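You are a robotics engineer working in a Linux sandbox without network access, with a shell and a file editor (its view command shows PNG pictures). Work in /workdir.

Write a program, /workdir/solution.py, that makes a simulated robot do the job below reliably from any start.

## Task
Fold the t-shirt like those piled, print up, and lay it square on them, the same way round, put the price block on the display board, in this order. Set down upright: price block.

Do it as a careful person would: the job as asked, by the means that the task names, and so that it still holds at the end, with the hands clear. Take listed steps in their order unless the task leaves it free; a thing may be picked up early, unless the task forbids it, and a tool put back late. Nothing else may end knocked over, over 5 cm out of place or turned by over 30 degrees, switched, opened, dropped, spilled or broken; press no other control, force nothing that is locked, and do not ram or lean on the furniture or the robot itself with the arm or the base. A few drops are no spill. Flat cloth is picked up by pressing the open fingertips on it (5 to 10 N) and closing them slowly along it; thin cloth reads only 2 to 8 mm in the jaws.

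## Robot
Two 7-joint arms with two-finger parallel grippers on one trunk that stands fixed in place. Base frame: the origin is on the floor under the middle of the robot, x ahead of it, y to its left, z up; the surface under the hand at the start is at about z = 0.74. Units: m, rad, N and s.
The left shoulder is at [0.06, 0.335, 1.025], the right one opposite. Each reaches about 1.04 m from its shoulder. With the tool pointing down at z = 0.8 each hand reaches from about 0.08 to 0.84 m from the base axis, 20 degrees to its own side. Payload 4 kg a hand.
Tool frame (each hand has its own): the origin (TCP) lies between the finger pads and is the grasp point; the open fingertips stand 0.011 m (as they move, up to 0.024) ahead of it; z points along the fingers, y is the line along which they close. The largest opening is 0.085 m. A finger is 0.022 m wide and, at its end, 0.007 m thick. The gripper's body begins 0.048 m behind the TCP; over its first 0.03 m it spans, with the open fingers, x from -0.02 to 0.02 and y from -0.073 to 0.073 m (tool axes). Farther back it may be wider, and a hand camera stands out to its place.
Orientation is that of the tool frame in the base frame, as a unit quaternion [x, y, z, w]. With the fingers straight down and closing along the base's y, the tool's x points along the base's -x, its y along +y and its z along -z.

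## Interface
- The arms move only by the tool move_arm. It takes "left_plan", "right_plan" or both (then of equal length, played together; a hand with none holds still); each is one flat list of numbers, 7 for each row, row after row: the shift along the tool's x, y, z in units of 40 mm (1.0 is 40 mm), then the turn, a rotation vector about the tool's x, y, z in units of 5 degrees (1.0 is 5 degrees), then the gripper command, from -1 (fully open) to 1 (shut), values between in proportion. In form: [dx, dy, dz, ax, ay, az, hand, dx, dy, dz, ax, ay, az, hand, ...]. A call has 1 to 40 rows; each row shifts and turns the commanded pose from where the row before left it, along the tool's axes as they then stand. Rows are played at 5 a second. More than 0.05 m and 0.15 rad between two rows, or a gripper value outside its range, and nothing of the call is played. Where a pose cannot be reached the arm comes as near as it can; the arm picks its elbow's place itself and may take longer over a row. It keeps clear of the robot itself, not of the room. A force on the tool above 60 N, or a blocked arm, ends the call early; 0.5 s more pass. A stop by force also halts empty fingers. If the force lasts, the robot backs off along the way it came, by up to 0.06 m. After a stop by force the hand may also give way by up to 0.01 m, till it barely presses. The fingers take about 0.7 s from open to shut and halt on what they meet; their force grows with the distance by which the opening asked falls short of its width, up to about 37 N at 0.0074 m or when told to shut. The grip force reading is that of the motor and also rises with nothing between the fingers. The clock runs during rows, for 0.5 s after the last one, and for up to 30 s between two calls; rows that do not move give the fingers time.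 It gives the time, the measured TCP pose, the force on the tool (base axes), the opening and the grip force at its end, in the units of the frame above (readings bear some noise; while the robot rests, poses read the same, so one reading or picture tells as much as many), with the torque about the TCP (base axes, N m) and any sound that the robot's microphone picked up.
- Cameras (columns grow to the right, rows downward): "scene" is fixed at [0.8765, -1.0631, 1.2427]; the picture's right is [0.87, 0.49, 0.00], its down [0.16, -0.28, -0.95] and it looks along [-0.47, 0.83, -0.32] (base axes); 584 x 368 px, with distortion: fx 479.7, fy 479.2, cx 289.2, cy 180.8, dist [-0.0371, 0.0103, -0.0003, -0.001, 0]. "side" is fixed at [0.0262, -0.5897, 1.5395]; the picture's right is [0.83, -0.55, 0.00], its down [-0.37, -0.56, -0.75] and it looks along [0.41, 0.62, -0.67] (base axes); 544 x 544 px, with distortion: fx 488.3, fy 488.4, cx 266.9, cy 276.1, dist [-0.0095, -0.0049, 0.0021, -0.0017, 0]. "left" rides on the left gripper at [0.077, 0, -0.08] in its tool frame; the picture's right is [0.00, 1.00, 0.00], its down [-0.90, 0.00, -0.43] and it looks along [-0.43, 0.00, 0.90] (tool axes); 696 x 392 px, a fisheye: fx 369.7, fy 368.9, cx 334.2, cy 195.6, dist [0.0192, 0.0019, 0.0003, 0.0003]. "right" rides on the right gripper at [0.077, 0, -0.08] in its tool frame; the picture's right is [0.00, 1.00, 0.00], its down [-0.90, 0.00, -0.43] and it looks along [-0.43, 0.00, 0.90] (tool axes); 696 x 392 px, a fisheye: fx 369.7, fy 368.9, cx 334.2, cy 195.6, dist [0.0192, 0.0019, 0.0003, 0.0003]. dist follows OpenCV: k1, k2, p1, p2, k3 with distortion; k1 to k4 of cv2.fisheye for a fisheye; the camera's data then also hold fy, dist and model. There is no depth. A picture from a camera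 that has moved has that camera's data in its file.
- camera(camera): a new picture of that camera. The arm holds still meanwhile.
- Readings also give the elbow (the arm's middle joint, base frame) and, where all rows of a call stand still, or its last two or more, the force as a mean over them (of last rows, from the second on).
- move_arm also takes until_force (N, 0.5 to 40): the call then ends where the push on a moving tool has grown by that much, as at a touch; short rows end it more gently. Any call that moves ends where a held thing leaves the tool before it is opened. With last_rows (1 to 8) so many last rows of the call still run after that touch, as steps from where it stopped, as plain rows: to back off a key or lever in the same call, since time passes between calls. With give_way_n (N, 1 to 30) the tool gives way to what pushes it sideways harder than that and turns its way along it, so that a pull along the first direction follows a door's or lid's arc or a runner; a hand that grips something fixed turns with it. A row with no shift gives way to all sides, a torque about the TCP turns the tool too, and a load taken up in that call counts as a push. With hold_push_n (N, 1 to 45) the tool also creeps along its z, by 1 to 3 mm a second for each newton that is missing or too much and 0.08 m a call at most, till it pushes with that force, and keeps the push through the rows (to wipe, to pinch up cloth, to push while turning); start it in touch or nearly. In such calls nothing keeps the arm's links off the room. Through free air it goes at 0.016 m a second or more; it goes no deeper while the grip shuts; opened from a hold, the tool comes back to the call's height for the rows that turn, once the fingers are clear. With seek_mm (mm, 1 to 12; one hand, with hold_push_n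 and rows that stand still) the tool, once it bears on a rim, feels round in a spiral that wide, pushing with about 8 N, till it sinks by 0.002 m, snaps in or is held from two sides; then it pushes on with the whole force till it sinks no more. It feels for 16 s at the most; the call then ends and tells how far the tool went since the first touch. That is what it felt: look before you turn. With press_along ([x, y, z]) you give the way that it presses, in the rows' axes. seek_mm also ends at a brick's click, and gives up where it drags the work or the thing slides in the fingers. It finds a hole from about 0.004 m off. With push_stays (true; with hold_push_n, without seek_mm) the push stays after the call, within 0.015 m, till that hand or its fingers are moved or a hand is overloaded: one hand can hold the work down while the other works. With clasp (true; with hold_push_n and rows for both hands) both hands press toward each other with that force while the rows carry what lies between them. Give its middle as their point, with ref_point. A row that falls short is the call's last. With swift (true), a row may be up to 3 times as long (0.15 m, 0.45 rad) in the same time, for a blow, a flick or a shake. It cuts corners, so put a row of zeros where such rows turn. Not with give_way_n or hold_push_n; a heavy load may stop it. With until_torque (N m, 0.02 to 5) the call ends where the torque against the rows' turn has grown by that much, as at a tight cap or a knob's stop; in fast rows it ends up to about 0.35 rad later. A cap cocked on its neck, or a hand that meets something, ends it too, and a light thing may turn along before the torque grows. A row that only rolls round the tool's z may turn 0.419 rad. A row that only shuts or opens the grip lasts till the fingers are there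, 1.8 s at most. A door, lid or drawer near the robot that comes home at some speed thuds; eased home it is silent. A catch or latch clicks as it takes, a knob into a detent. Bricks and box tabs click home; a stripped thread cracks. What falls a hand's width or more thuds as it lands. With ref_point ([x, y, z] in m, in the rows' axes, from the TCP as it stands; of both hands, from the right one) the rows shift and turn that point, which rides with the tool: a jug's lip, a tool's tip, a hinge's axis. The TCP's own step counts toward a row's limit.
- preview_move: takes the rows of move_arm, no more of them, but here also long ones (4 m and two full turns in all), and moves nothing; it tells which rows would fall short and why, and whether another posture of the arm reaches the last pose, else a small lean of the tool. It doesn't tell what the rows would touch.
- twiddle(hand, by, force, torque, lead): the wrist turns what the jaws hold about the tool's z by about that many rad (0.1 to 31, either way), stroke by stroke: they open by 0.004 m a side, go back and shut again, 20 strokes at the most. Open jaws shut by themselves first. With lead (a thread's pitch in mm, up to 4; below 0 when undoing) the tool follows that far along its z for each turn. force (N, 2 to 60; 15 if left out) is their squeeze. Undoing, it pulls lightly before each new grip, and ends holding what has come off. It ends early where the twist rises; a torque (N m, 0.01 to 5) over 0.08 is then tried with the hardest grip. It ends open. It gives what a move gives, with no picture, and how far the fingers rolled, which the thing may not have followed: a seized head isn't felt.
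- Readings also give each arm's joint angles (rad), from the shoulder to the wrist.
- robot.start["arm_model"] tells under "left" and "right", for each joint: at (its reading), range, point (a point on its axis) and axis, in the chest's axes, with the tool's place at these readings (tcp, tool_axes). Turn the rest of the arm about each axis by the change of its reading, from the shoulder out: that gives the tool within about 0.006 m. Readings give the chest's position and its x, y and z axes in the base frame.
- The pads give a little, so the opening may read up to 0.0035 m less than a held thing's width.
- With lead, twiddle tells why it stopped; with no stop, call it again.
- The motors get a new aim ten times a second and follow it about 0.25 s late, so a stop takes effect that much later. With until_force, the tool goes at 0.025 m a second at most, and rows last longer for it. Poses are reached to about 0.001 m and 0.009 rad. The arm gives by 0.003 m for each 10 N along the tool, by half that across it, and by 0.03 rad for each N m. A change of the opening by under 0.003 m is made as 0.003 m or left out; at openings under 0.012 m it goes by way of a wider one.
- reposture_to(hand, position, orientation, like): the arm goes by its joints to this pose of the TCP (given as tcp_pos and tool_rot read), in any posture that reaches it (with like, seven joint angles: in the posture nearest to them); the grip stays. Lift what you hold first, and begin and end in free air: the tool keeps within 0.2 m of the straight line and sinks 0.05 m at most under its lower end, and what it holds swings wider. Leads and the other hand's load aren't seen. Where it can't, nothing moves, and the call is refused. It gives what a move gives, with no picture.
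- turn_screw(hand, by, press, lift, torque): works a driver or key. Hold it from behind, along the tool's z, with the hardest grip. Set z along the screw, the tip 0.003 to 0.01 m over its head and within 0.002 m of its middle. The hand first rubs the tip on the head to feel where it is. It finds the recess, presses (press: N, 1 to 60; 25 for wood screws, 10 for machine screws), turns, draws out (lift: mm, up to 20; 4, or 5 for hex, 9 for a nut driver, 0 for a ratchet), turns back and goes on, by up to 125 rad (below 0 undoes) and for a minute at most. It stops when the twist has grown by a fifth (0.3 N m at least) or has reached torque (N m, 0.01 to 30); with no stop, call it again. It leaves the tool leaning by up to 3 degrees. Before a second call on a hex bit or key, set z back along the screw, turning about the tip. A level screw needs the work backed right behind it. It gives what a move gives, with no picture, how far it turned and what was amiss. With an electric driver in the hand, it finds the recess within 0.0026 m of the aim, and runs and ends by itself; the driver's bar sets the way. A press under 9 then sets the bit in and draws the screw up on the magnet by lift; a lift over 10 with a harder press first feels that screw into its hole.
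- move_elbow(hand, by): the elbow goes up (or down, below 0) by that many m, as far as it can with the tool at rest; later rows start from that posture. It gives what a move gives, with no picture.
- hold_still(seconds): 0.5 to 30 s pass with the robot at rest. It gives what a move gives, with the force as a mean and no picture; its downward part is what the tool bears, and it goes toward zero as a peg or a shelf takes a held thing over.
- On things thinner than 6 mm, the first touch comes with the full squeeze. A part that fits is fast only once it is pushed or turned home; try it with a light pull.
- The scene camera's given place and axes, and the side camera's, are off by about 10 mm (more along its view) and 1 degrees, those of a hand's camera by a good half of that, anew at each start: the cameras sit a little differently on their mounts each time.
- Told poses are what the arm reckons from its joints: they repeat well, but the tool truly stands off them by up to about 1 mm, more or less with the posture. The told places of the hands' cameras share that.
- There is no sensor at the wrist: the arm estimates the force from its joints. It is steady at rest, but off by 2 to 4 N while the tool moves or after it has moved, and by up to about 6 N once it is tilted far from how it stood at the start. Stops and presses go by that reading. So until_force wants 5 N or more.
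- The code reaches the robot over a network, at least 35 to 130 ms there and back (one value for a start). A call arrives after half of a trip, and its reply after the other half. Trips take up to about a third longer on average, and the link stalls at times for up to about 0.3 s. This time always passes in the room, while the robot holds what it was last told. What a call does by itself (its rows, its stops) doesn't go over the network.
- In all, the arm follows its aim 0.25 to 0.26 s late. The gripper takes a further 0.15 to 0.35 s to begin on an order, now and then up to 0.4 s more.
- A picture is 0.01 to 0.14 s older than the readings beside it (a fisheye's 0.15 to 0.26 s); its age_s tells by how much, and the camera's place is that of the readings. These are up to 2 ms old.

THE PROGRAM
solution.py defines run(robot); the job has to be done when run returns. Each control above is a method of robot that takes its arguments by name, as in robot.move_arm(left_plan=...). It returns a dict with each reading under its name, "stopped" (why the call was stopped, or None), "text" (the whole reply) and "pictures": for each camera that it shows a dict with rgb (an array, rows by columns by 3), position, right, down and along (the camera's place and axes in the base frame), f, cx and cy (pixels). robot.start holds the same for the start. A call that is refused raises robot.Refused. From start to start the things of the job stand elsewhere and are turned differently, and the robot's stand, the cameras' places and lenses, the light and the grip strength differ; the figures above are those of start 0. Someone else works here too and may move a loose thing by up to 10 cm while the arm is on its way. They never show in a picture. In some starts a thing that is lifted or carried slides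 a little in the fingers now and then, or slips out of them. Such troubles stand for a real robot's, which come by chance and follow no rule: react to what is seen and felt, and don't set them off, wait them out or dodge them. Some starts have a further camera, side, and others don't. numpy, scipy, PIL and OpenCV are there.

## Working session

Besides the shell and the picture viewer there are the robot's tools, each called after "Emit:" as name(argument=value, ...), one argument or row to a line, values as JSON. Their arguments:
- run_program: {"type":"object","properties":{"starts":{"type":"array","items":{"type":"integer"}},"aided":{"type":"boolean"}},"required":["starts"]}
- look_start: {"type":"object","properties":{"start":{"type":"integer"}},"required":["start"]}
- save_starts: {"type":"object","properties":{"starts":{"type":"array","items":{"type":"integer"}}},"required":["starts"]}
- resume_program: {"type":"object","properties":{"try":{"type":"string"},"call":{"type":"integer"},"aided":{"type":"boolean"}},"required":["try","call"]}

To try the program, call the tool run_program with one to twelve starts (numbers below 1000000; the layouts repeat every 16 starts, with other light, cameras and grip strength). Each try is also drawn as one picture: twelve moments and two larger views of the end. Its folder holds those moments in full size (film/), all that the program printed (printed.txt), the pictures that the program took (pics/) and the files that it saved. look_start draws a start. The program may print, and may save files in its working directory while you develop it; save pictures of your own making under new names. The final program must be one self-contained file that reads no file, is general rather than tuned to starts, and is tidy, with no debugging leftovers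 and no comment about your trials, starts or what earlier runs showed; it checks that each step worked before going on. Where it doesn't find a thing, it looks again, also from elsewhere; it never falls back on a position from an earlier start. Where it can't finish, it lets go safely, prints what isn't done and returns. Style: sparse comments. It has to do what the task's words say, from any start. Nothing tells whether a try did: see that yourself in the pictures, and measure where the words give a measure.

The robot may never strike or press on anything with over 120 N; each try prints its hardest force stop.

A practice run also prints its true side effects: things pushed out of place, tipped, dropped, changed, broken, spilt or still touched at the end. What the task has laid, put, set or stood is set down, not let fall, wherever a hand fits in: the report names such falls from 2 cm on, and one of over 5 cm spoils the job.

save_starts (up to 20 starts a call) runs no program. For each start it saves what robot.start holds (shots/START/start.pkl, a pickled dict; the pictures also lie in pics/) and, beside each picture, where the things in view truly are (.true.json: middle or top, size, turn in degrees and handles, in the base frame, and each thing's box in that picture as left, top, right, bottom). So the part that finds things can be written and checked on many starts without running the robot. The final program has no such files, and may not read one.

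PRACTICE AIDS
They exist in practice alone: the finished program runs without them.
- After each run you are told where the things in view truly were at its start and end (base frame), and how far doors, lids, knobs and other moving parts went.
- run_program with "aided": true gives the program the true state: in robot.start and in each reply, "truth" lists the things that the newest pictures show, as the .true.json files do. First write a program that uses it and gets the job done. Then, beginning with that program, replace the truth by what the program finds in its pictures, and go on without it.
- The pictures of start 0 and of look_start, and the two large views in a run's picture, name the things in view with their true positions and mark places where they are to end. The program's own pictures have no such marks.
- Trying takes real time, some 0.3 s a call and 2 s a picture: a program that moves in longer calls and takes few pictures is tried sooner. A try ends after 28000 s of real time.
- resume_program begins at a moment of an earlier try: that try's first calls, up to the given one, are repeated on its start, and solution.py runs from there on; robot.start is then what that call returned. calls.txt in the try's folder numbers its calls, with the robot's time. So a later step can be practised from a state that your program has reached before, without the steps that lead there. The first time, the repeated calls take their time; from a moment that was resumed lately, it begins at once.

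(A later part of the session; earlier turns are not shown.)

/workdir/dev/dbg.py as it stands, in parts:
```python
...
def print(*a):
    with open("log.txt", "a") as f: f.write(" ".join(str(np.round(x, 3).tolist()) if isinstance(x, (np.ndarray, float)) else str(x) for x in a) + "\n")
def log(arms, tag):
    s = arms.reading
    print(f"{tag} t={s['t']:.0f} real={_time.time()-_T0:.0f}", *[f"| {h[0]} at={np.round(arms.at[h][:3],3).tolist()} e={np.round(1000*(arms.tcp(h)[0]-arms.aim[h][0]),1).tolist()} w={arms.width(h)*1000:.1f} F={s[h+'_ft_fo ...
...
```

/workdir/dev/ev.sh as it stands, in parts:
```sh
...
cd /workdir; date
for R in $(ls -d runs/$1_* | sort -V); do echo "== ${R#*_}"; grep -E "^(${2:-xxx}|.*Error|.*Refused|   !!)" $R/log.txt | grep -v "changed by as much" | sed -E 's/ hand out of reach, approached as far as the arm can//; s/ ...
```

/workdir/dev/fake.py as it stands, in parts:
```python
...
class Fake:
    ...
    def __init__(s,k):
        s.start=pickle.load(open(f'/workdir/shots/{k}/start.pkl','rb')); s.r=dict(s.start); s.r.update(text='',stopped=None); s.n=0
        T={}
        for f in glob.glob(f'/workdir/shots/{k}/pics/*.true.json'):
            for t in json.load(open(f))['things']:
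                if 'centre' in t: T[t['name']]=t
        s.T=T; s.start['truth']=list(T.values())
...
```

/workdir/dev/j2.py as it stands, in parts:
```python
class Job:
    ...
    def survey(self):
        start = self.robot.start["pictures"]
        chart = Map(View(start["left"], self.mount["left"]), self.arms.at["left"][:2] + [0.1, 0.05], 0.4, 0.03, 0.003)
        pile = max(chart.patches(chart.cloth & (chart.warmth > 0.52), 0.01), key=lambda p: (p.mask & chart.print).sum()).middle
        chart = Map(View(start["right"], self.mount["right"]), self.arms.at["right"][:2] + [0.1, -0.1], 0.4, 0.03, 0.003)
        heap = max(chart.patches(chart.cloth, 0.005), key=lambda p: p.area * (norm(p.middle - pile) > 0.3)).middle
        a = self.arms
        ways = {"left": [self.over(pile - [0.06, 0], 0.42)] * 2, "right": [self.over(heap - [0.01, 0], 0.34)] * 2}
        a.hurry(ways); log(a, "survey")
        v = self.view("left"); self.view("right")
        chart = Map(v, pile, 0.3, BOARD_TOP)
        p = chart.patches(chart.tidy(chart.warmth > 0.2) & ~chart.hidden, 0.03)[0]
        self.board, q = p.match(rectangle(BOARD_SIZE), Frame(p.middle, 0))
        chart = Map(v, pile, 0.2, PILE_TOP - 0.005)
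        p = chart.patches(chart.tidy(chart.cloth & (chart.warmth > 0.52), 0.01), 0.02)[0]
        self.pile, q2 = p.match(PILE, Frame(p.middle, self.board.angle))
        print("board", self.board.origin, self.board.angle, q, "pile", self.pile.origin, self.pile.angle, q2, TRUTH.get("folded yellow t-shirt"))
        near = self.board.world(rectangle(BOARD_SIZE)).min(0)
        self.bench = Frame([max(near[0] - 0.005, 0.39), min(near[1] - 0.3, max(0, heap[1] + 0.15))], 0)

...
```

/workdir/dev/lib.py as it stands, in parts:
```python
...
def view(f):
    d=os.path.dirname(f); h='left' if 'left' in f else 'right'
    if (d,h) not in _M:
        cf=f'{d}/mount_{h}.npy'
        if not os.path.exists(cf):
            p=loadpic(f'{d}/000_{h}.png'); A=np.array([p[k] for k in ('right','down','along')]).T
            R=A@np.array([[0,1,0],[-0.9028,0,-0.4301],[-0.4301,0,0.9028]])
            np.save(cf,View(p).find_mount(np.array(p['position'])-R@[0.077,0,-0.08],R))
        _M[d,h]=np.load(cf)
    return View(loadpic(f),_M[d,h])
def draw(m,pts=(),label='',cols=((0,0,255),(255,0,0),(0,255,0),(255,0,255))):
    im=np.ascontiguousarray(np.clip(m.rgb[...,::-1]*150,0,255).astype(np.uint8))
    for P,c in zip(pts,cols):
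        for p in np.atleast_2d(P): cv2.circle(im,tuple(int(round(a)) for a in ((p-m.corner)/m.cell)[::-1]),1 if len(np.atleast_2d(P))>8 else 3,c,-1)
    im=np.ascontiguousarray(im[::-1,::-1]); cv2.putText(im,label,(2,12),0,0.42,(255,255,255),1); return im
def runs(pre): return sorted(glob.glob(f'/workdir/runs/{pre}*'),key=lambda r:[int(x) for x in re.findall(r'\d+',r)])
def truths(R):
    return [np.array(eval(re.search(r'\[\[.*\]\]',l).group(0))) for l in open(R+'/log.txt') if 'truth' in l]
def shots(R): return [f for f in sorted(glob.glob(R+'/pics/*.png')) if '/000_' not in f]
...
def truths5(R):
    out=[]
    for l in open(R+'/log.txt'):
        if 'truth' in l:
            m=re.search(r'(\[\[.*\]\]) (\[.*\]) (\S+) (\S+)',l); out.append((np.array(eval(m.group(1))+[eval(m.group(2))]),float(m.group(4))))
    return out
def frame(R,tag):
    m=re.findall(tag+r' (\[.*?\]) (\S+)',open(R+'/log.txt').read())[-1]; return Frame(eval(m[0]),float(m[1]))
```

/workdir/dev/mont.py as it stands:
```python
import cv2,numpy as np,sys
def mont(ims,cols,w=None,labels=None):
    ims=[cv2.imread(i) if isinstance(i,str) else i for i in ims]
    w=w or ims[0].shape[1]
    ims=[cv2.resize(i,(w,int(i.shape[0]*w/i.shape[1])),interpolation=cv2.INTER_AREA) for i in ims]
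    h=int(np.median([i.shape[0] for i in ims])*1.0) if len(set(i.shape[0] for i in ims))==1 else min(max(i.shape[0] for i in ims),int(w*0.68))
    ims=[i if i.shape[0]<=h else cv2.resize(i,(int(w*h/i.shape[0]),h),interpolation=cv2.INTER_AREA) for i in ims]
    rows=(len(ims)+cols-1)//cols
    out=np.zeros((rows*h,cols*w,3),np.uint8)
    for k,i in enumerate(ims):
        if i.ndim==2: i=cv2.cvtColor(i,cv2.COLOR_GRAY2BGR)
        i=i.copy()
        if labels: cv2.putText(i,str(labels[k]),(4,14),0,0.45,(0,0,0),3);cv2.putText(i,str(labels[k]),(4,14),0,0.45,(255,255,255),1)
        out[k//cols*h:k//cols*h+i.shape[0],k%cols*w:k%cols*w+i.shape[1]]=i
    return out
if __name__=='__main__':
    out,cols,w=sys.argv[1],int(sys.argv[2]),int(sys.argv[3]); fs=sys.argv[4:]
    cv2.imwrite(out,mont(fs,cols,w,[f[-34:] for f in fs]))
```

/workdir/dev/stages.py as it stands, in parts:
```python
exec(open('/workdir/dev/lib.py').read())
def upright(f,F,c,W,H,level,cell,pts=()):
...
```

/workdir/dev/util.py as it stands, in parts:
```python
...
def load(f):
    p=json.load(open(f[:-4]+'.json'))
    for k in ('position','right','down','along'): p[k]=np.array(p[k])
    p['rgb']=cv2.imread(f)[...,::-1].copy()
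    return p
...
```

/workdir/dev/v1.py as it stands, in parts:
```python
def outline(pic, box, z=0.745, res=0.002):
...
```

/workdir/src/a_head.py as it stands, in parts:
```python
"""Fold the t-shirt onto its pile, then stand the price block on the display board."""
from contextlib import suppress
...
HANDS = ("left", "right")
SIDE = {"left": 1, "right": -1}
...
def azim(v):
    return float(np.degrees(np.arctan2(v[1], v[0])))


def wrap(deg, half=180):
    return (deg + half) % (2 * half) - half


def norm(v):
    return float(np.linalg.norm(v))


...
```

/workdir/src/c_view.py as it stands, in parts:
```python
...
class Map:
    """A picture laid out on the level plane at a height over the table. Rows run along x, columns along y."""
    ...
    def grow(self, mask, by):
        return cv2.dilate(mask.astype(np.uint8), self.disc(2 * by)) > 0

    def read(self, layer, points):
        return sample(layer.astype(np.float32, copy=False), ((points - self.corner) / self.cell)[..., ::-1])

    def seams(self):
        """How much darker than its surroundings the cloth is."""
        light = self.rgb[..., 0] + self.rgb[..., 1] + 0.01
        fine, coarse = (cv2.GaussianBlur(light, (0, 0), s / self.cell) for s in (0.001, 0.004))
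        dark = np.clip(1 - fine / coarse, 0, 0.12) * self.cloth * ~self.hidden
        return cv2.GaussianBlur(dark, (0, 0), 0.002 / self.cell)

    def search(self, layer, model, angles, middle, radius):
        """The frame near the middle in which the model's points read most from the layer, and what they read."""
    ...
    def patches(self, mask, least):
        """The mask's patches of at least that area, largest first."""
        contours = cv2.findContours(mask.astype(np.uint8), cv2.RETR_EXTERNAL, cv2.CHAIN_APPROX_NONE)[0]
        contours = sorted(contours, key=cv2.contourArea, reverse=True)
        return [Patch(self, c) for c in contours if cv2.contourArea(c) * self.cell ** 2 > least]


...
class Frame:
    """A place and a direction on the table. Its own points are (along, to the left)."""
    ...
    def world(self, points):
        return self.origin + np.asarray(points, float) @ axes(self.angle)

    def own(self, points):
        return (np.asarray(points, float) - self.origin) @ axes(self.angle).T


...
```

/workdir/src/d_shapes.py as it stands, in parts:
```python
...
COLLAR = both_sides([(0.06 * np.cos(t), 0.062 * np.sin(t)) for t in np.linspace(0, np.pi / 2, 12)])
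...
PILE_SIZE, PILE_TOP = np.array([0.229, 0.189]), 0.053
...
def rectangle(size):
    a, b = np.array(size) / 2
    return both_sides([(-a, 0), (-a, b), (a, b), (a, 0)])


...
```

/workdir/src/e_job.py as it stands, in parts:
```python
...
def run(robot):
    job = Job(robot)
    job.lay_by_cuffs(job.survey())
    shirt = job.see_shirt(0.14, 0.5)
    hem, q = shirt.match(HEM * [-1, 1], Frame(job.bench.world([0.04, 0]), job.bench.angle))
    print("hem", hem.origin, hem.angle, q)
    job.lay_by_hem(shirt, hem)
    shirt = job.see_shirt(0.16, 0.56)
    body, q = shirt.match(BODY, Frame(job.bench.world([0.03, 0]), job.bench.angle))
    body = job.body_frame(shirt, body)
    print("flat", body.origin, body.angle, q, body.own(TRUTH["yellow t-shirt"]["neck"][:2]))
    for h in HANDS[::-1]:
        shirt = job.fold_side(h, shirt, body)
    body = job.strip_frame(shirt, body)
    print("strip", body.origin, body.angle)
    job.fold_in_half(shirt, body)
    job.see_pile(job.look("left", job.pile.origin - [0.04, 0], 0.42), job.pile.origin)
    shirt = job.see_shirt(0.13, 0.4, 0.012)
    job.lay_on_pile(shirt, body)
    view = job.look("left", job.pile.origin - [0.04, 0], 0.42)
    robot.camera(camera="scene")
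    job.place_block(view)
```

View /tmp/m1.jpg

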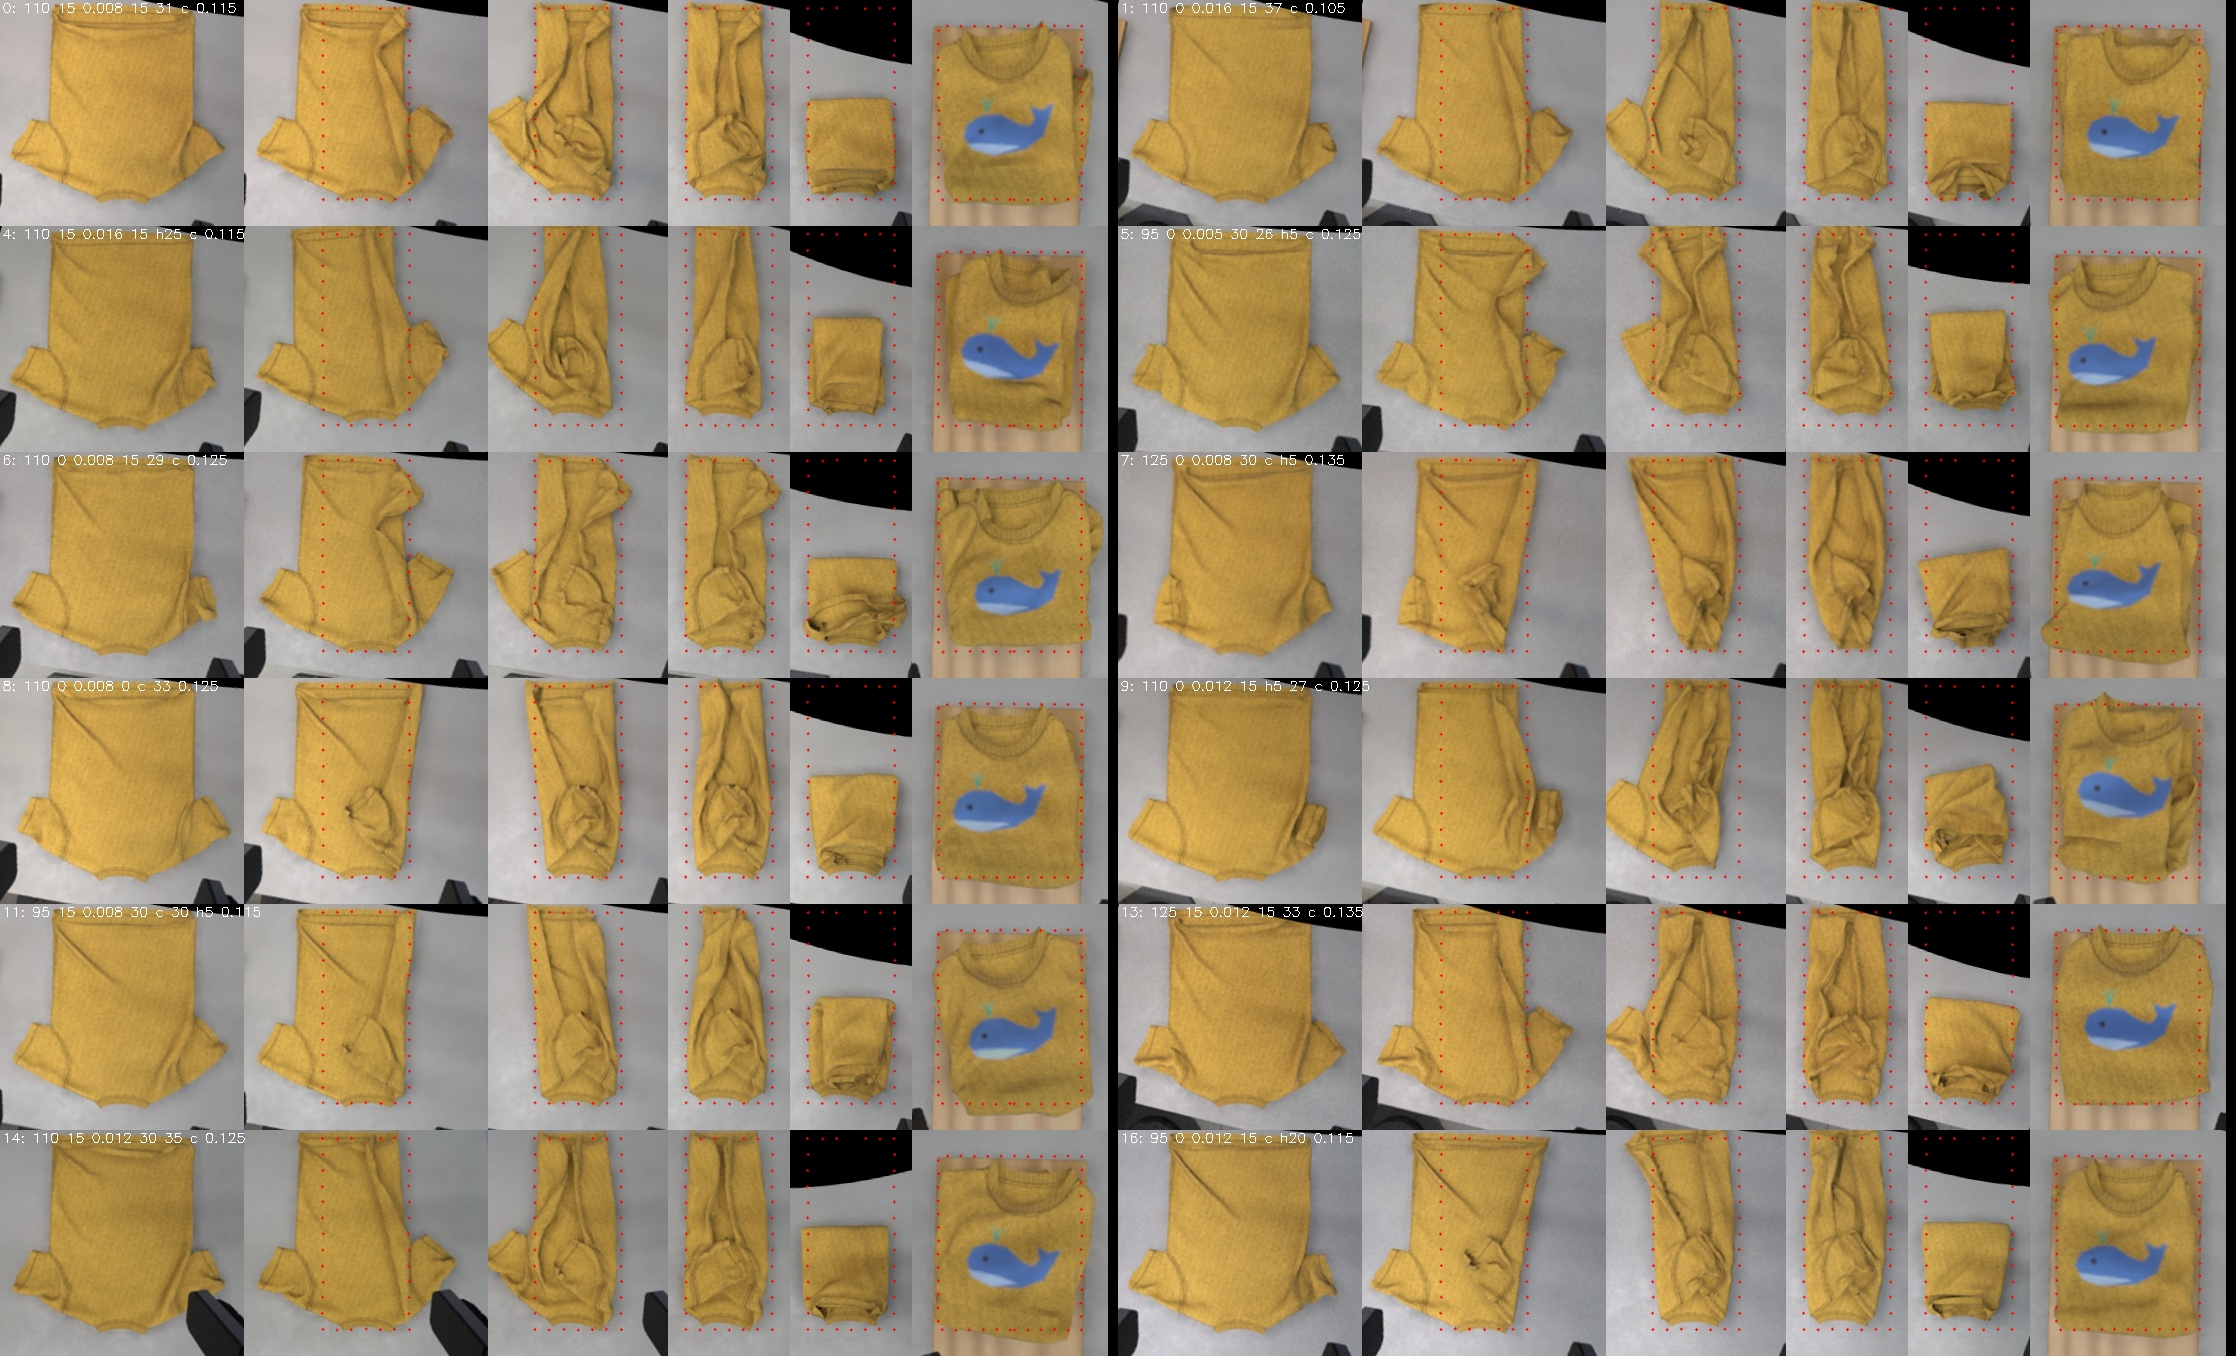

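```bash
cd /workdir && cat > /tmp/b.py <<'E'
exec(open('/workdir/dev/lib.py').read())
from numpy import array
for R in runs('011')+runs('012')+runs('013'):
    t=open(R+'/log.txt').read()
    if 'grip {' not in t: continue
    ex=eval(re.search(r'extra (\{.*\}) (\S+)',t).group(1)); half=float(re.search(r'extra (\{.*\}) (\S+)',t).group(2)); g=eval(re.search(r'grip (\{.*\})',t).group(1))
    s=frame(R,'strip'); p=frame(R,'pile')
    def last(txt):
        m=re.findall(r'(\[\[.*\]\]) (\[.*\]) (\S+) (\S+)',txt)[-1]; return np.array(eval(m[0])+[eval(m[1])]),float(m[3])
    T0,_=last(t[:t.index('extra')]); T1,z1=last(t[:t.index('grip {')]); T2,z2=last(t)
    a,b,c=s.own(T0[:,:2])*1000,s.own(T1[:,:2])*1000,p.own(T2[:,:2])*1000
    print(R[14:].replace('start',''),'ex %d %d'%(ex['left']*1000,ex['right']*1000),'hem0 %d %d'%(a[0,0],a[1,0]),'neck %d,%d>%d,%d'%(*a[4],*b[4]),'hem1 %d %d'%(b[0,0],b[1,0]),'fold %d %d w%d'%(g['left'][0]*1000+15,g['right'][0]*1000+15,(g['left'][1]-g['right'][1])*1000+40),'| neck %d,%d hem %d,%d %d,%d top %d'%(*c[4],*c[0],*c[1],z2*1000-793))
E
python3 /tmp/b.py
```

```text
011_0 ex 1 12 hem0 413 414 neck 3,-31>10,-16 hem1 -5 -19 fold 205 197 w198 | neck 88,-28 hem 60,41 102,-67 top 35
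011_1 ex -9 5 hem0 403 403 neck 3,-7>8,-7 hem1 26 8 fold 209 196 w184 | neck 92,-15 hem 58,57 92,-60 top 42
011_5 ex -7 -1 hem0 401 378 neck 3,0>7,-2 hem1 28 5 fold 201 203 w211 | neck 103,2 hem 87,90 77,-58 top 39
011_7 ex 2 6 hem0 422 419 neck 5,-8>15,-8 hem1 -17 -9 fold 196 200 w181 | neck 86,3 hem 96,27 76,-84 top 40
011_8 ex 8 13 hem0 421 404 neck 0,-3>12,-5 hem1 -12 -11 fold 195 207 w196 | neck 84,4 hem 94,44 87,-70 top 42
011_9 ex -8 5 hem0 409 411 neck 4,-14>5,-19 hem1 7 21 fold 208 211 w186 | neck 116,-31 hem 61,103 68,-42 top 36
011_11 ex 3 4 hem0 413 400 neck -2,-13>-1,-25 hem1 8 24 fold 199 219 w202 | neck 107,-21 hem 84,49 29,-106 top 43
011_13 ex 7 9 hem0 415 405 neck -5,-5>4,-4 hem1 14 19 fold 215 220 w184 | neck 108,-8 hem 88,37 55,-53 top 35
011_16 ex -18 4 hem0 401 388 neck 3,0>6,2 hem1 9 9 fold 204 199 w196 | neck 101,7 hem 83,57 77,-59 top 37
012_0 ex -3 -1 hem0 406 404 neck -4,-18>-5,-27 hem1 27 37 fold 205 222 w157 | neck 123,-41 hem 44,45 35,-22 top 47
012_1 ex -4 1 hem0 388 404 neck 2,-4>3,-7 hem1 6 14 fold 199 202 w199 | neck 104,-18 hem 81,118 89,-64 top 38
012_4 ex 8 6 hem0 404 418 neck 1,-4>9,-14 hem1 13 17 fold 196 195 w199 | neck 93,-37 hem 71,119 76,-60 top 42
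012_5 ex 7 9 hem0 396 408 neck -1,5>6,2 hem1 28 20 fold 213 216 w204 | neck 104,15 hem 59,43 50,-63 top 39
012_7 ex 10 7 hem0 422 422 neck 0,-11>9,-8 hem1 19 7 fold 211 210 w168 | neck 96,2 hem 66,63 69,-30 top 49
012_8 ex 11 5 hem0 419 414 neck -6,8>-1,10 hem1 12 17 fold 213 211 w159 | neck 111,1 hem 68,51 51,-40 top 44
012_11 ex 6 5 hem0 413 408 neck -4,-17>3,-14 hem1 20 18 fold 217 219 w146 | neck 111,-36 hem 77,42 47,-16 top 51
012_13 ex -5 -16 hem0 372 382 neck -7,-1>0,1 hem1 55 50 fold 223 223 w213 | neck 124,0 hem 44,101 34,-71 top 41
012_14 ex 12 8 hem0 421 413 neck 2,-1>9,-6 hem1 4 2 fold 209 211 w149 | neck 105,-5 hem 89,47 74,-38 top 41
012_16 ex 8 0 hem0 396 400 neck 0,8>5,5 hem1 38 52 fold 209 222 w202 | neck 98,21 hem 41,15 -13,-68 top 39
013_0 ex 6 4 hem0 408 372 neck -1,-14>4,-12 hem1 14 21 fold 210 211 w187 | neck 106,6 hem 69,46 56,-95 top 40
013_1 ex 7 0 hem0 412 401 neck 0,-6>4,-11 hem1 -10 -4 fold 200 197 w187 | neck 102,-28 hem 105,64 81,-56 top 39
013_4 ex 2 9 hem0 407 419 neck 0,-10>4,-16 hem1 17 8 fold 207 212 w153 | neck 102,-34 hem 66,-32 58,-7 top 48
013_5 ex 3 -9 hem0 377 365 neck -4,-3>5,-6 hem1 59 32 fold 218 218 w167 | neck 103,11 hem 42,35 36,-96 top 44
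013_6 ex 4 -37 hem0 408 339 neck 0,-18>6,-21 hem1 54 101 fold 192 192 w194 | neck 97,-16 hem 106,85 73,-129 top 36
013_7 ex 8 0 hem0 409 414 neck -4,-5>-1,-9 hem1 30 20 fold 192 211 w197 | neck 108,3 hem 70,65 55,-73 top 43
013_8 ex 3 11 hem0 407 394 neck -1,3>4,2 hem1 31 46 fold 212 217 w195 | neck 104,6 hem 63,45 33,-59 top 43
013_9 ex -3 -5 hem0 400 400 neck 0,-19>4,-28 hem1 74 47 fold 201 221 w157 | neck 121,-19 hem 43,54 34,-81 top 50
013_11 ex 5 -6 hem0 405 386 neck -8,-1>0,1 hem1 28 53 fold 221 217 w186 | neck 104,8 hem 41,34 -1,-37 top 45
013_13 ex 0 -10 hem0 380 387 neck -10,-16>-4,-11 hem1 45 27 fold 220 208 w206 | neck 113,-15 hem 49,34 69,-71 top 39
013_14 ex 3 9 hem0 387 400 neck 2,-9>7,-17 hem1 42 51 fold 207 217 w191 | neck 96,-30 hem 75,53 31,-63 top 42
013_16 ex 4 7 hem0 407 413 neck 0,-4>10,-7 hem1 26 13 fold 210 214 w192 | neck 104,-7 hem 76,56 51,-50 top 43
```

```bash
cd /workdir && cat > /tmp/a.py <<'E'
exec(open('/workdir/dev/lib.py').read())
ims=[]
for R in runs('013'):
    S=[f for f in shots(R) if 'left' in f and json.load(open(f[:-4]+'.json'))['position'][2]>1.12]
    p=frame(R,'pile'); T=truths5(R)[-1][0]; o=''
    for f,lev in ((S[1],0.053),(S[2],0.068)):
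        m=Map(view(f),p.origin,0.16,lev,0.001)
        F,q=m.search(m.seams(),COLLAR,p.angle+180+np.arange(-12,13,4),p.world([0.1,0]),0.06)
        w=m.patches(m.print,0.0005)[0]; pts=m.xy[w.mask]; u=np.linalg.svd(pts-pts.mean(0),full_matrices=False)[2][0]
        o+=' collar %d,%d a%.0f q%.3f whale %d,%d a%.0f |'%(*p.own(F.origin)*1000,wrap(F.angle-p.angle-180),q,*p.own(w.middle)*1000,wrap(azim(u)-p.angle-90,90))
    print(R[-7:],o,'truth %d,%d'%tuple(p.own(T[4,:2])*1000))
    ims.append(draw(m,[p.world(rectangle(PILE_SIZE)),F.world(COLLAR),T[4,:2]],R[-7:]))
cv2.imwrite('/tmp/m1.jpg',np.vstack([np.hstack(ims[:6]),np.hstack(ims[6:])]))
E
python3 /tmp/a.py
```

```text
_start0  collar 99,3 a-1 q0.033 whale -34,8 a1 | collar 106,8 a7 q0.034 whale -26,6 a8 | truth 106,6
_start1  collar 99,1 a0 q0.033 whale -33,6 a0 | collar 104,-18 a9 q0.029 whale -30,0 a-2 | truth 102,-28
_start4  collar 99,2 a-2 q0.034 whale -34,6 a1 | collar 106,-27 a12 q0.032 whale -25,8 a-10 | truth 102,-34
_start5  collar 98,2 a-2 q0.032 whale -35,6 a1 | collar 99,24 a8 q0.037 whale -31,25 a5 | truth 103,11
_start6  collar 99,1 a-2 q0.032 whale -32,6 a-0 | collar 92,-3 a6 q0.034 whale -38,-6 a4 | truth 97,-16
_start7  collar 99,2 a-0 q0.033 whale -33,6 a-0 | collar 101,17 a12 q0.032 whale -29,22 a0 | truth 108,3
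_start8  collar 98,2 a-0 q0.032 whale -33,6 a-0 | collar 105,8 a2 q0.039 whale -23,19 a3 | truth 104,6
_start9  collar 99,2 a-1 q0.033 whale -33,7 a0 | collar 122,-12 a-1 q0.026 whale -5,7 a-9 | truth 121,-19
start11  collar 99,1 a-1 q0.033 whale -33,5 a-1 | collar 102,11 a11 q0.037 whale -23,-2 a7 | truth 104,8
start13  collar 99,2 a-1 q0.036 whale -33,7 a1 | collar 117,-6 a3 q0.042 whale -14,3 a2 | truth 113,-15
start14  collar 98,1 a-0 q0.033 whale -33,6 a-0 | collar 98,-25 a-4 q0.040 whale -30,2 a-8 | truth 96,-30
start16  collar 99,3 a-3 q0.032 whale -33,7 a0 | collar 100,-2 a8 q0.034 whale -29,12 a-1 | truth 104,-7
```

View /tmp/m1.jpg

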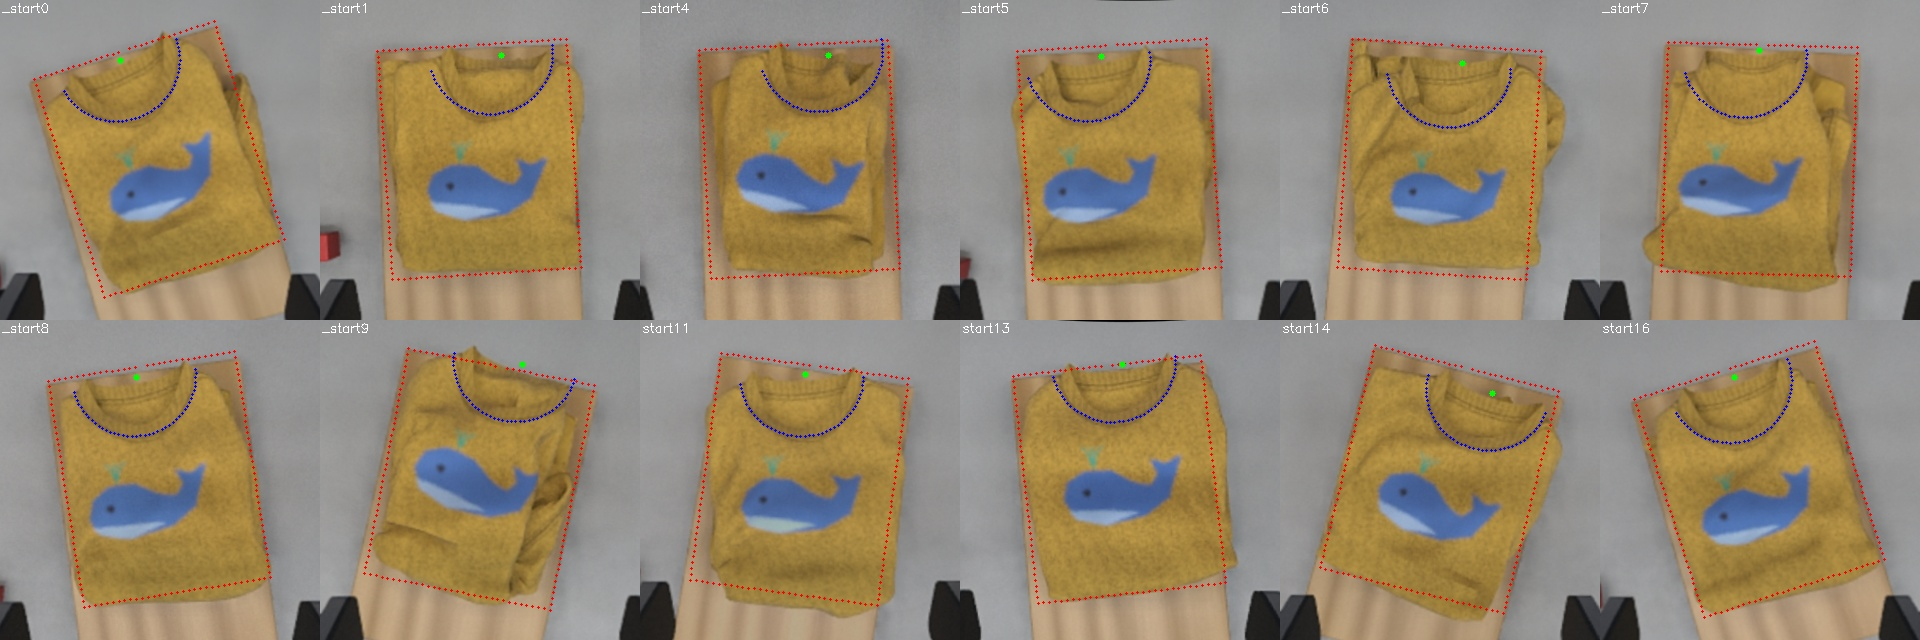

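Emit:
save_starts(
  starts=[20,21,22,23,24,25,26,27,28,29,30,31,32,33,34,35,36,37,38,39],
)

```text
shots/20: start.pkl, pics/000_scene.true.json, pics/000_right.true.json, pics/000_left.true.json, pics/000_side.true.json
shots/21: start.pkl, pics/000_scene.true.json, pics/000_right.true.json, pics/000_left.true.json, pics/000_side.true.json
shots/22: start.pkl, pics/000_scene.true.json, pics/000_right.true.json, pics/000_left.true.json, pics/000_side.true.json
shots/23: start.pkl, pics/000_scene.true.json, pics/000_right.true.json, pics/000_left.true.json, pics/000_side.true.json
shots/24: start.pkl, pics/000_scene.true.json, pics/000_right.true.json, pics/000_left.true.json, pics/000_side.true.json
shots/25: start.pkl, pics/000_scene.true.json, pics/000_right.true.json, pics/000_left.true.json, pics/000_side.true.json
shots/26: start.pkl, pics/000_scene.true.json, pics/000_right.true.json, pics/000_left.true.json, pics/000_side.true.json
shots/27: start.pkl, pics/000_scene.true.json, pics/000_right.true.json, pics/000_left.true.json, pics/000_side.true.json
shots/28: start.pkl, pics/000_scene.true.json, pics/000_right.true.json, pics/000_left.true.json, pics/000_side.true.json
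shots/29: start.pkl, pics/000_scene.true.json, pics/000_right.true.json, pics/000_left.true.json, pics/000_side.true.json
shots/30: start.pkl, pics/000_scene.true.json, pics/000_right.true.json, pics/000_left.true.json, pics/000_side.true.json
shots/31: start.pkl, pics/000_scene.true.json, pics/000_right.true.json, pics/000_left.true.json, pics/000_side.true.json
shots/32: start.pkl, pics/000_scene.true.json, pics/000_right.true.json, pics/000_left.true.json, pics/000_side.true.json
shots/33: start.pkl, pics/000_scene.true.json, pics/000_right.true.json, pics/000_left.true.json, pics/000_side.true.json
shots/34: start.pkl, pics/000_scene.true.json, pics/000_right.true.json, pics/000_left.true.json, pics/000_side.true.json
shots/35: start.pkl, pics/000_scene.true.json, pics/000_right.true.json, pics/000_left.true.json, pics/000_side.true.json
shots/36: start.pkl, pics/000_scene.true.json, pics/000_right.true.json, pics/000_left.true.json, pics/000_side.true.json
shots/37: start.pkl, pics/000_scene.true.json, pics/000_right.true.json, pics/000_left.true.json, pics/000_side.true.json
shots/38: start.pkl, pics/000_scene.true.json, pics/000_right.true.json, pics/000_left.true.json, pics/000_side.true.json
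shots/39: start.pkl, pics/000_scene.true.json, pics/000_right.true.json, pics/000_left.true.json, pics/000_side.true.json
```

Emit:
save_starts(
  starts=[40,41,42,43,44,45,46,47,48,49,50,51,52,53,54,55,56,57,58,59],
)

```text
shots/40: start.pkl, pics/000_scene.true.json, pics/000_right.true.json, pics/000_left.true.json, pics/000_side.true.json
shots/41: start.pkl, pics/000_scene.true.json, pics/000_right.true.json, pics/000_left.true.json, pics/000_side.true.json
shots/42: start.pkl, pics/000_scene.true.json, pics/000_right.true.json, pics/000_left.true.json, pics/000_side.true.json
shots/43: start.pkl, pics/000_scene.true.json, pics/000_right.true.json, pics/000_left.true.json, pics/000_side.true.json
shots/44: start.pkl, pics/000_scene.true.json, pics/000_right.true.json, pics/000_left.true.json, pics/000_side.true.json
shots/45: start.pkl, pics/000_scene.true.json, pics/000_right.true.json, pics/000_left.true.json, pics/000_side.true.json
shots/46: start.pkl, pics/000_scene.true.json, pics/000_right.true.json, pics/000_left.true.json, pics/000_side.true.json
shots/47: start.pkl, pics/000_scene.true.json, pics/000_right.true.json, pics/000_left.true.json, pics/000_side.true.json
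shots/48: start.pkl, pics/000_scene.true.json, pics/000_right.true.json, pics/000_left.true.json, pics/000_side.true.json
shots/49: start.pkl, pics/000_scene.true.json, pics/000_right.true.json, pics/000_left.true.json, pics/000_side.true.json
shots/50: start.pkl, pics/000_scene.true.json, pics/000_right.true.json, pics/000_left.true.json, pics/000_side.true.json
shots/51: start.pkl, pics/000_scene.true.json, pics/000_right.true.json, pics/000_left.true.json, pics/000_side.true.json
shots/52: start.pkl, pics/000_scene.true.json, pics/000_right.true.json, pics/000_left.true.json, pics/000_side.true.json
shots/53: start.pkl, pics/000_scene.true.json, pics/000_right.true.json, pics/000_left.true.json, pics/000_side.true.json
shots/54: start.pkl, pics/000_scene.true.json, pics/000_right.true.json, pics/000_left.true.json, pics/000_side.true.json
shots/55: start.pkl, pics/000_scene.true.json, pics/000_right.true.json, pics/000_left.true.json, pics/000_side.true.json
shots/56: start.pkl, pics/000_scene.true.json, pics/000_right.true.json, pics/000_left.true.json, pics/000_side.true.json
shots/57: start.pkl, pics/000_scene.true.json, pics/000_right.true.json, pics/000_left.true.json, pics/000_side.true.json
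shots/58: start.pkl, pics/000_scene.true.json, pics/000_right.true.json, pics/000_left.true.json, pics/000_side.true.json
shots/59: start.pkl, pics/000_scene.true.json, pics/000_right.true.json, pics/000_left.true.json, pics/000_side.true.json
```

```bash
cd /workdir && cat > /tmp/a.py <<'E'
exec(open('/workdir/dev/lib.py').read())
ims=[]
for s in range(20,60):
    row=[]
    for h in HANDS:
        v=view(f'/workdir/shots/{s}/pics/000_{h}.png')
        m=Map(v,v.origin[:2]-[0.12,0],0.45,0.03,0.005)
        im=draw(m,[np.concatenate([p.outline[::4] for p in m.patches(m.cloth,0.002)]+[np.zeros((9,2))-9]),np.concatenate([p.outline for p in m.patches(m.red,0.0003)]+[np.zeros((9,2))-9])],f'{s}{h[0]}',cols=((255,0,0),(0,255,0)))
        row.append(im[50:165])
    ims.append(np.hstack(row))
cv2.imwrite('/tmp/m1.jpg',np.vstack([np.hstack(ims[i:i+5]) for i in range(0,40,5)]))
E
python3 /tmp/a.py; grep -E "^(pinch|carry|   !!)" runs/013_start7/log.txt | head -12 | sed -E 's/e=\[[^]]*\]//g; s/F=\[[^]]*\]//g; s/ hand out of reach, approached as far as the arm can//g' | cut -c1-290; grep -c "^block \[" runs/013_*/log.txt | tr '\n' ' ' | sed 's/runs.013_start//g; s/.log.txt//g'
```

```text
   !! 8 ['left: row 1'] [1.056, 1.309, -1.211, 0.812, 1.501, 1.541, -1.682] [-0.368, 0.637, 0.463, 1.468, -0.302, 1.112, 0.305]
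   !! 9 ['left: row 1 (row 1: the arm would meet the other arm; short by 0.043 m and 0.0 rad)'] [1.056, 1.309, -1.211, 0.812, 1.501, 1.541, -1.682] [-0.368, 0.637, 0.463, 1.468, -0.302, 1.112, 0.305]
   !! 10 ['left: row 1'] [1.056, 1.309, -1.211, 0.812, 1.501, 1.541, -1.682] [-0.368, 0.637, 0.463, 1.468, -0.302, 1.112, 0.305]
pinch t=22 real=37 | l at=[0.31, -0.369, 0.0]  w=2.0  el=1.09 o=[21, -3, -8] | r at=[0.475, -0.639, 0.16]  w=85.1  el=1.36 o=[0, 0, -34]
pinch t=27 real=100 | l at=[0.31, -0.369, 0.0]  w=2.0  el=1.14 o=[21, -3, -8] | r at=[0.455, -0.539, 0.0]  w=2.5  el=1.34 o=[0, 0, -34]
carry t=34 real=234 | l at=[0.32, -0.04, 0.41]  w=2.0  el=1.42 o=[13, -13, -75] | r at=[0.401, -0.483, 0.41]  w=2.5  el=1.44 o=[7, 17, 135]
carry t=38 real=303 | l at=[0.684, 0.026, 0.012]  w=2.0  el=1.15 o=[3, -15, -75] | r at=[0.765, -0.417, 0.012]  w=2.5  el=1.15 o=[3, 13, 135]
pinch t=62 real=358 | l at=[0.424, -0.124, 0.0]  w=2.5  el=1.30 o=[3, -15, -80] | r at=[0.473, -0.394, 0.0]  w=2.5  el=1.32 o=[-3, 15, 100]
carry t=65 real=405 | l at=[0.305, -0.124, 0.47]  w=2.5  el=1.44 o=[15, -28, -80] | r at=[0.357, -0.41, 0.47]  w=2.5  el=1.45 o=[15, 26, 100]
carry t=70 real=458 | l at=[0.782, -0.037, 0.006]  w=2.5  el=1.12 o=[9, -30, -80] | r at=[0.834, -0.323, 0.006]  w=2.5  el=1.13 o=[14, 22, 100]
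pinch t=87 real=512 | l at=[0.51, 0.204, 0.22]  w=35.3  el=1.41 o=[0, -10, 0] | r at=[0.561, -0.427, 0.0]  w=3.9  el=1.29 o=[0, 0, 28]
carry t=89 real=554 | l at=[0.51, 0.204, 0.22]  w=35.3  el=1.41 o=[0, -10, 0] | r at=[0.55, -0.218, 0.014]  w=3.9  el=1.27 o=[8, -34, 28]
0:5 1:3 11:3 13:3 14:5 16:3 4:3 5:3 6:3 7:3 8:3 9:3 
```

View /tmp/m1.jpg

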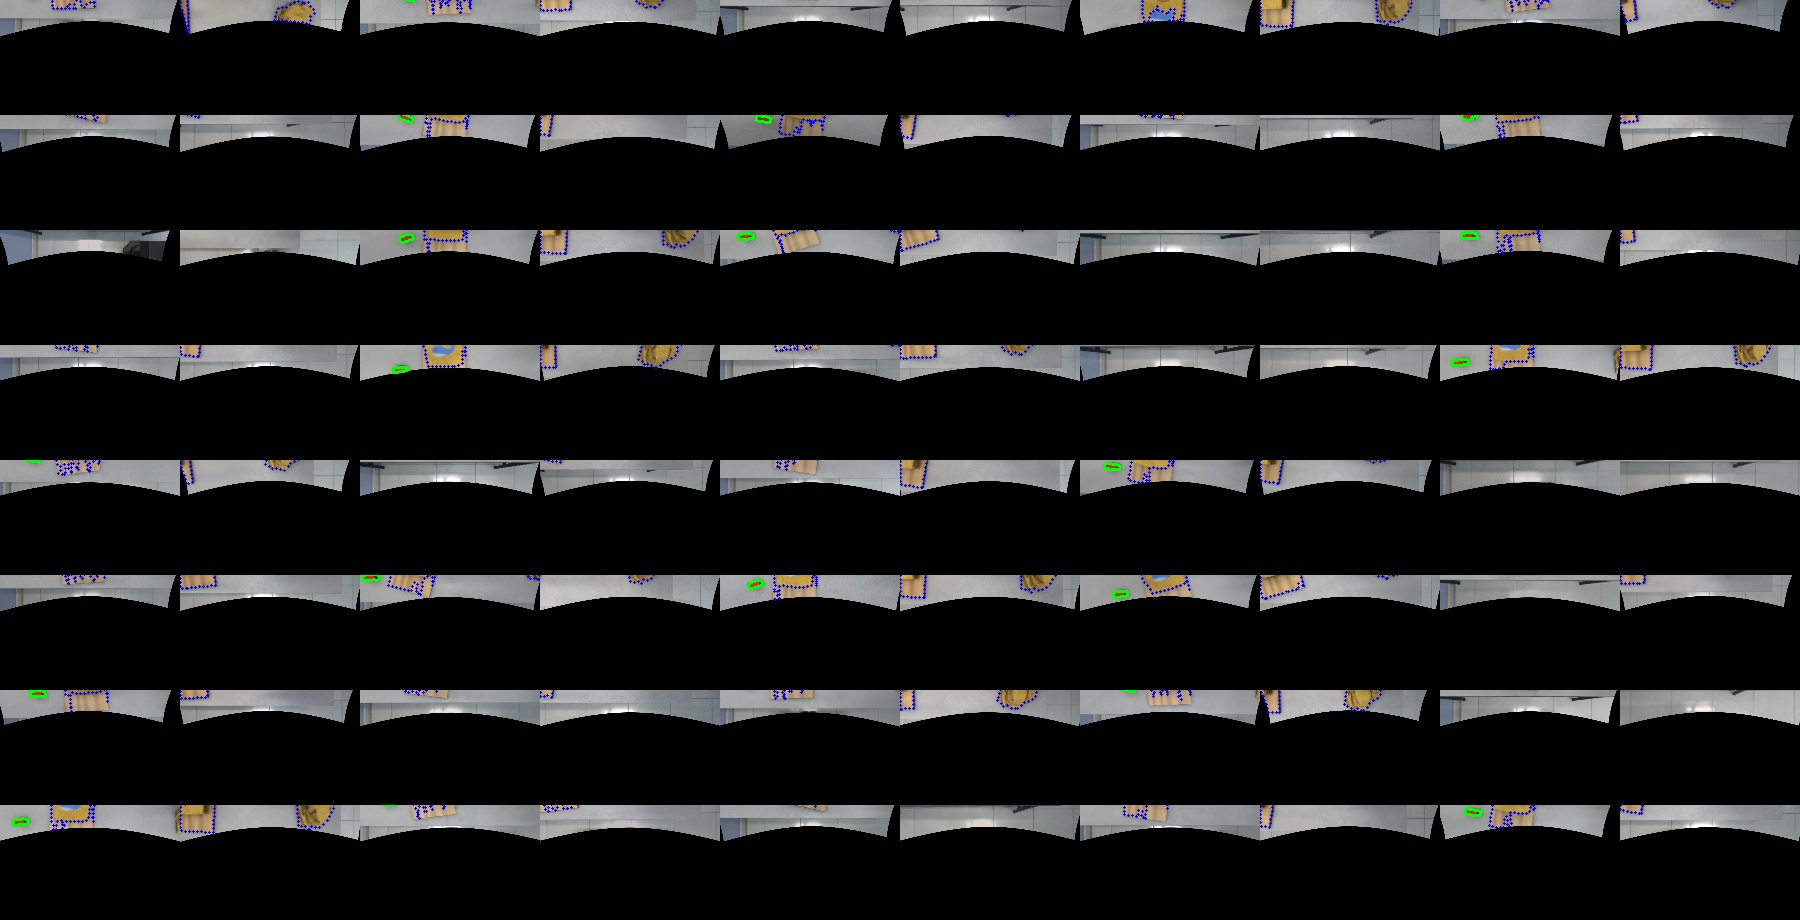

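```bash
cd /workdir && cat > /tmp/a.py <<'E'
exec(open('/workdir/dev/lib.py').read())
out=[]
for s in range(60):
    T={}
    for f in glob.glob(f'/workdir/shots/{s}/pics/*.true.json')+[g for k in (s%16,s%16+16,s%16+32) for g in glob.glob(f'/workdir/shots/{k}/pics/*.true.json')]:
        for t in json.load(open(f))['things']:
            if 'centre' in t: T.setdefault(t['name'],t)
    V={h:view(f'/workdir/shots/{s}/pics/000_{h}.png') for h in HANDS}
    M={h:Map(V[h],V[h].origin[:2]+[0.18,SIDE[h]*0.07],0.4,0.03,0.003) for h in HANDS}
    c=M['left']; P=c.patches(c.cloth&(c.warmth>0.52),0.01); p=max(P,key=lambda p:(p.mask&c.print).sum())
    d=M['right']; H=d.patches(d.cloth,0.005); hp=max(H,key=lambda q:q.area*(norm(q.middle-p.middle)>0.3))
    B=T.get('display board'); wood=np.nan
    if B: wood=np.percentile(c.read(c.warmth,Frame(B['centre'][:2],B['yaw']+90).world([[-0.13,y] for y in np.linspace(-0.09,0.09,30)])),90)
    grey=d.warmth[~d.grow(d.warmth>0.3,0.02)&~d.hidden]
    out.append([s,norm(p.middle-T['folded yellow t-shirt']['centre'][:2]) if 'folded yellow t-shirt' in T else 0,norm(hp.middle-T['yellow t-shirt']['centre'][:2]),p.area,hp.area,(p.mask&c.print).sum()*9e-6,np.median(c.warmth[p.mask]),np.median(d.warmth[hp.mask]),wood,np.percentile(grey,99),len(P),len(H),len(T)])
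out=np.array(out); np.set_printoptions(precision=3,suppress=True,linewidth=150)
print(np.nanmin(out,0));print(np.nanmedian(out,0));print(np.nanmax(out,0)); print(np.nanargmax(out,0),np.nanargmin(out,0))
E
python3 /tmp/a.py; grep -h "^block \[" runs/013_start{0,14,5}/log.txt | sed -E "s/'name': 'price block', //; s/'size.*'yaw'//" | cut -c1-84
```

```text
[0.    0.001 0.001 0.024 0.016 0.    0.564 0.573 0.    0.011 1.    1.    4.   ]
[29.5    0.003  0.008  0.04   0.028  0.004  0.626  0.604  0.395  0.036  1.     1.     4.   ]
[59.     0.037  0.037  0.042  0.031  0.004  0.65   0.627  0.456  0.064  1.     2.     4.   ]
[59 23 54 38 51 10 21 34 30 30  0  2  0] [ 0 20 24 23 20 23 30 23  7 16  0  0  0]
block [0.405, 0.463] 5.938 0.519 1.687 {'centre': [0.403, 0.467, 0.758], : -84.0, 't
block [0.456, 0.439] -3.466 0.764 2.76 {'centre': [0.48, 0.426, 0.758], : -93.0, 'ti
block [0.481, 0.425] -3.793 1.054 2.536 {'centre': [0.48, 0.426, 0.758], : -93.0, 't
block [0.482, 0.425] -3.074 1.016 1.857 {'centre': [0.48, 0.426, 0.758], : -93.0, 't
block [0.376, 0.203] 16.643 1.295 3.211 {'centre': [0.374, 0.205, 0.77], : -73.0, 't
block [0.414, 0.907] 8.61 0.511 1.676 {'centre': [0.414, 0.911, 0.758], : -81.0, 'ti
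block [0.473, 0.895] 7.115 1.427 3.419 {'centre': [0.486, 0.892, 0.758], : -82.0, 't
block [0.488, 0.892] 7.089 1.298 2.648 {'centre': [0.486, 0.892, 0.758], : -82.0, 't
block [0.489, 0.892] 7.799 1.039 2.043 {'centre': [0.486, 0.892, 0.758], : -82.0, 't
block [0.377, 0.711] -15.756 1.37 3.336 {'centre': [0.376, 0.713, 0.77], : -105.0, '
block [0.474, 0.502] -3.594 1.043 2.187 {'centre': [0.472, 0.503, 0.758], : -101.0, 
block [0.475, 0.503] -11.387 0.878 2.008 {'centre': [0.472, 0.503, 0.758], : -101.0,
block [0.421, 0.292] 1.832 1.19 3.143 {'centre': [0.42, 0.292, 0.77], : -88.0, 'tilt
```

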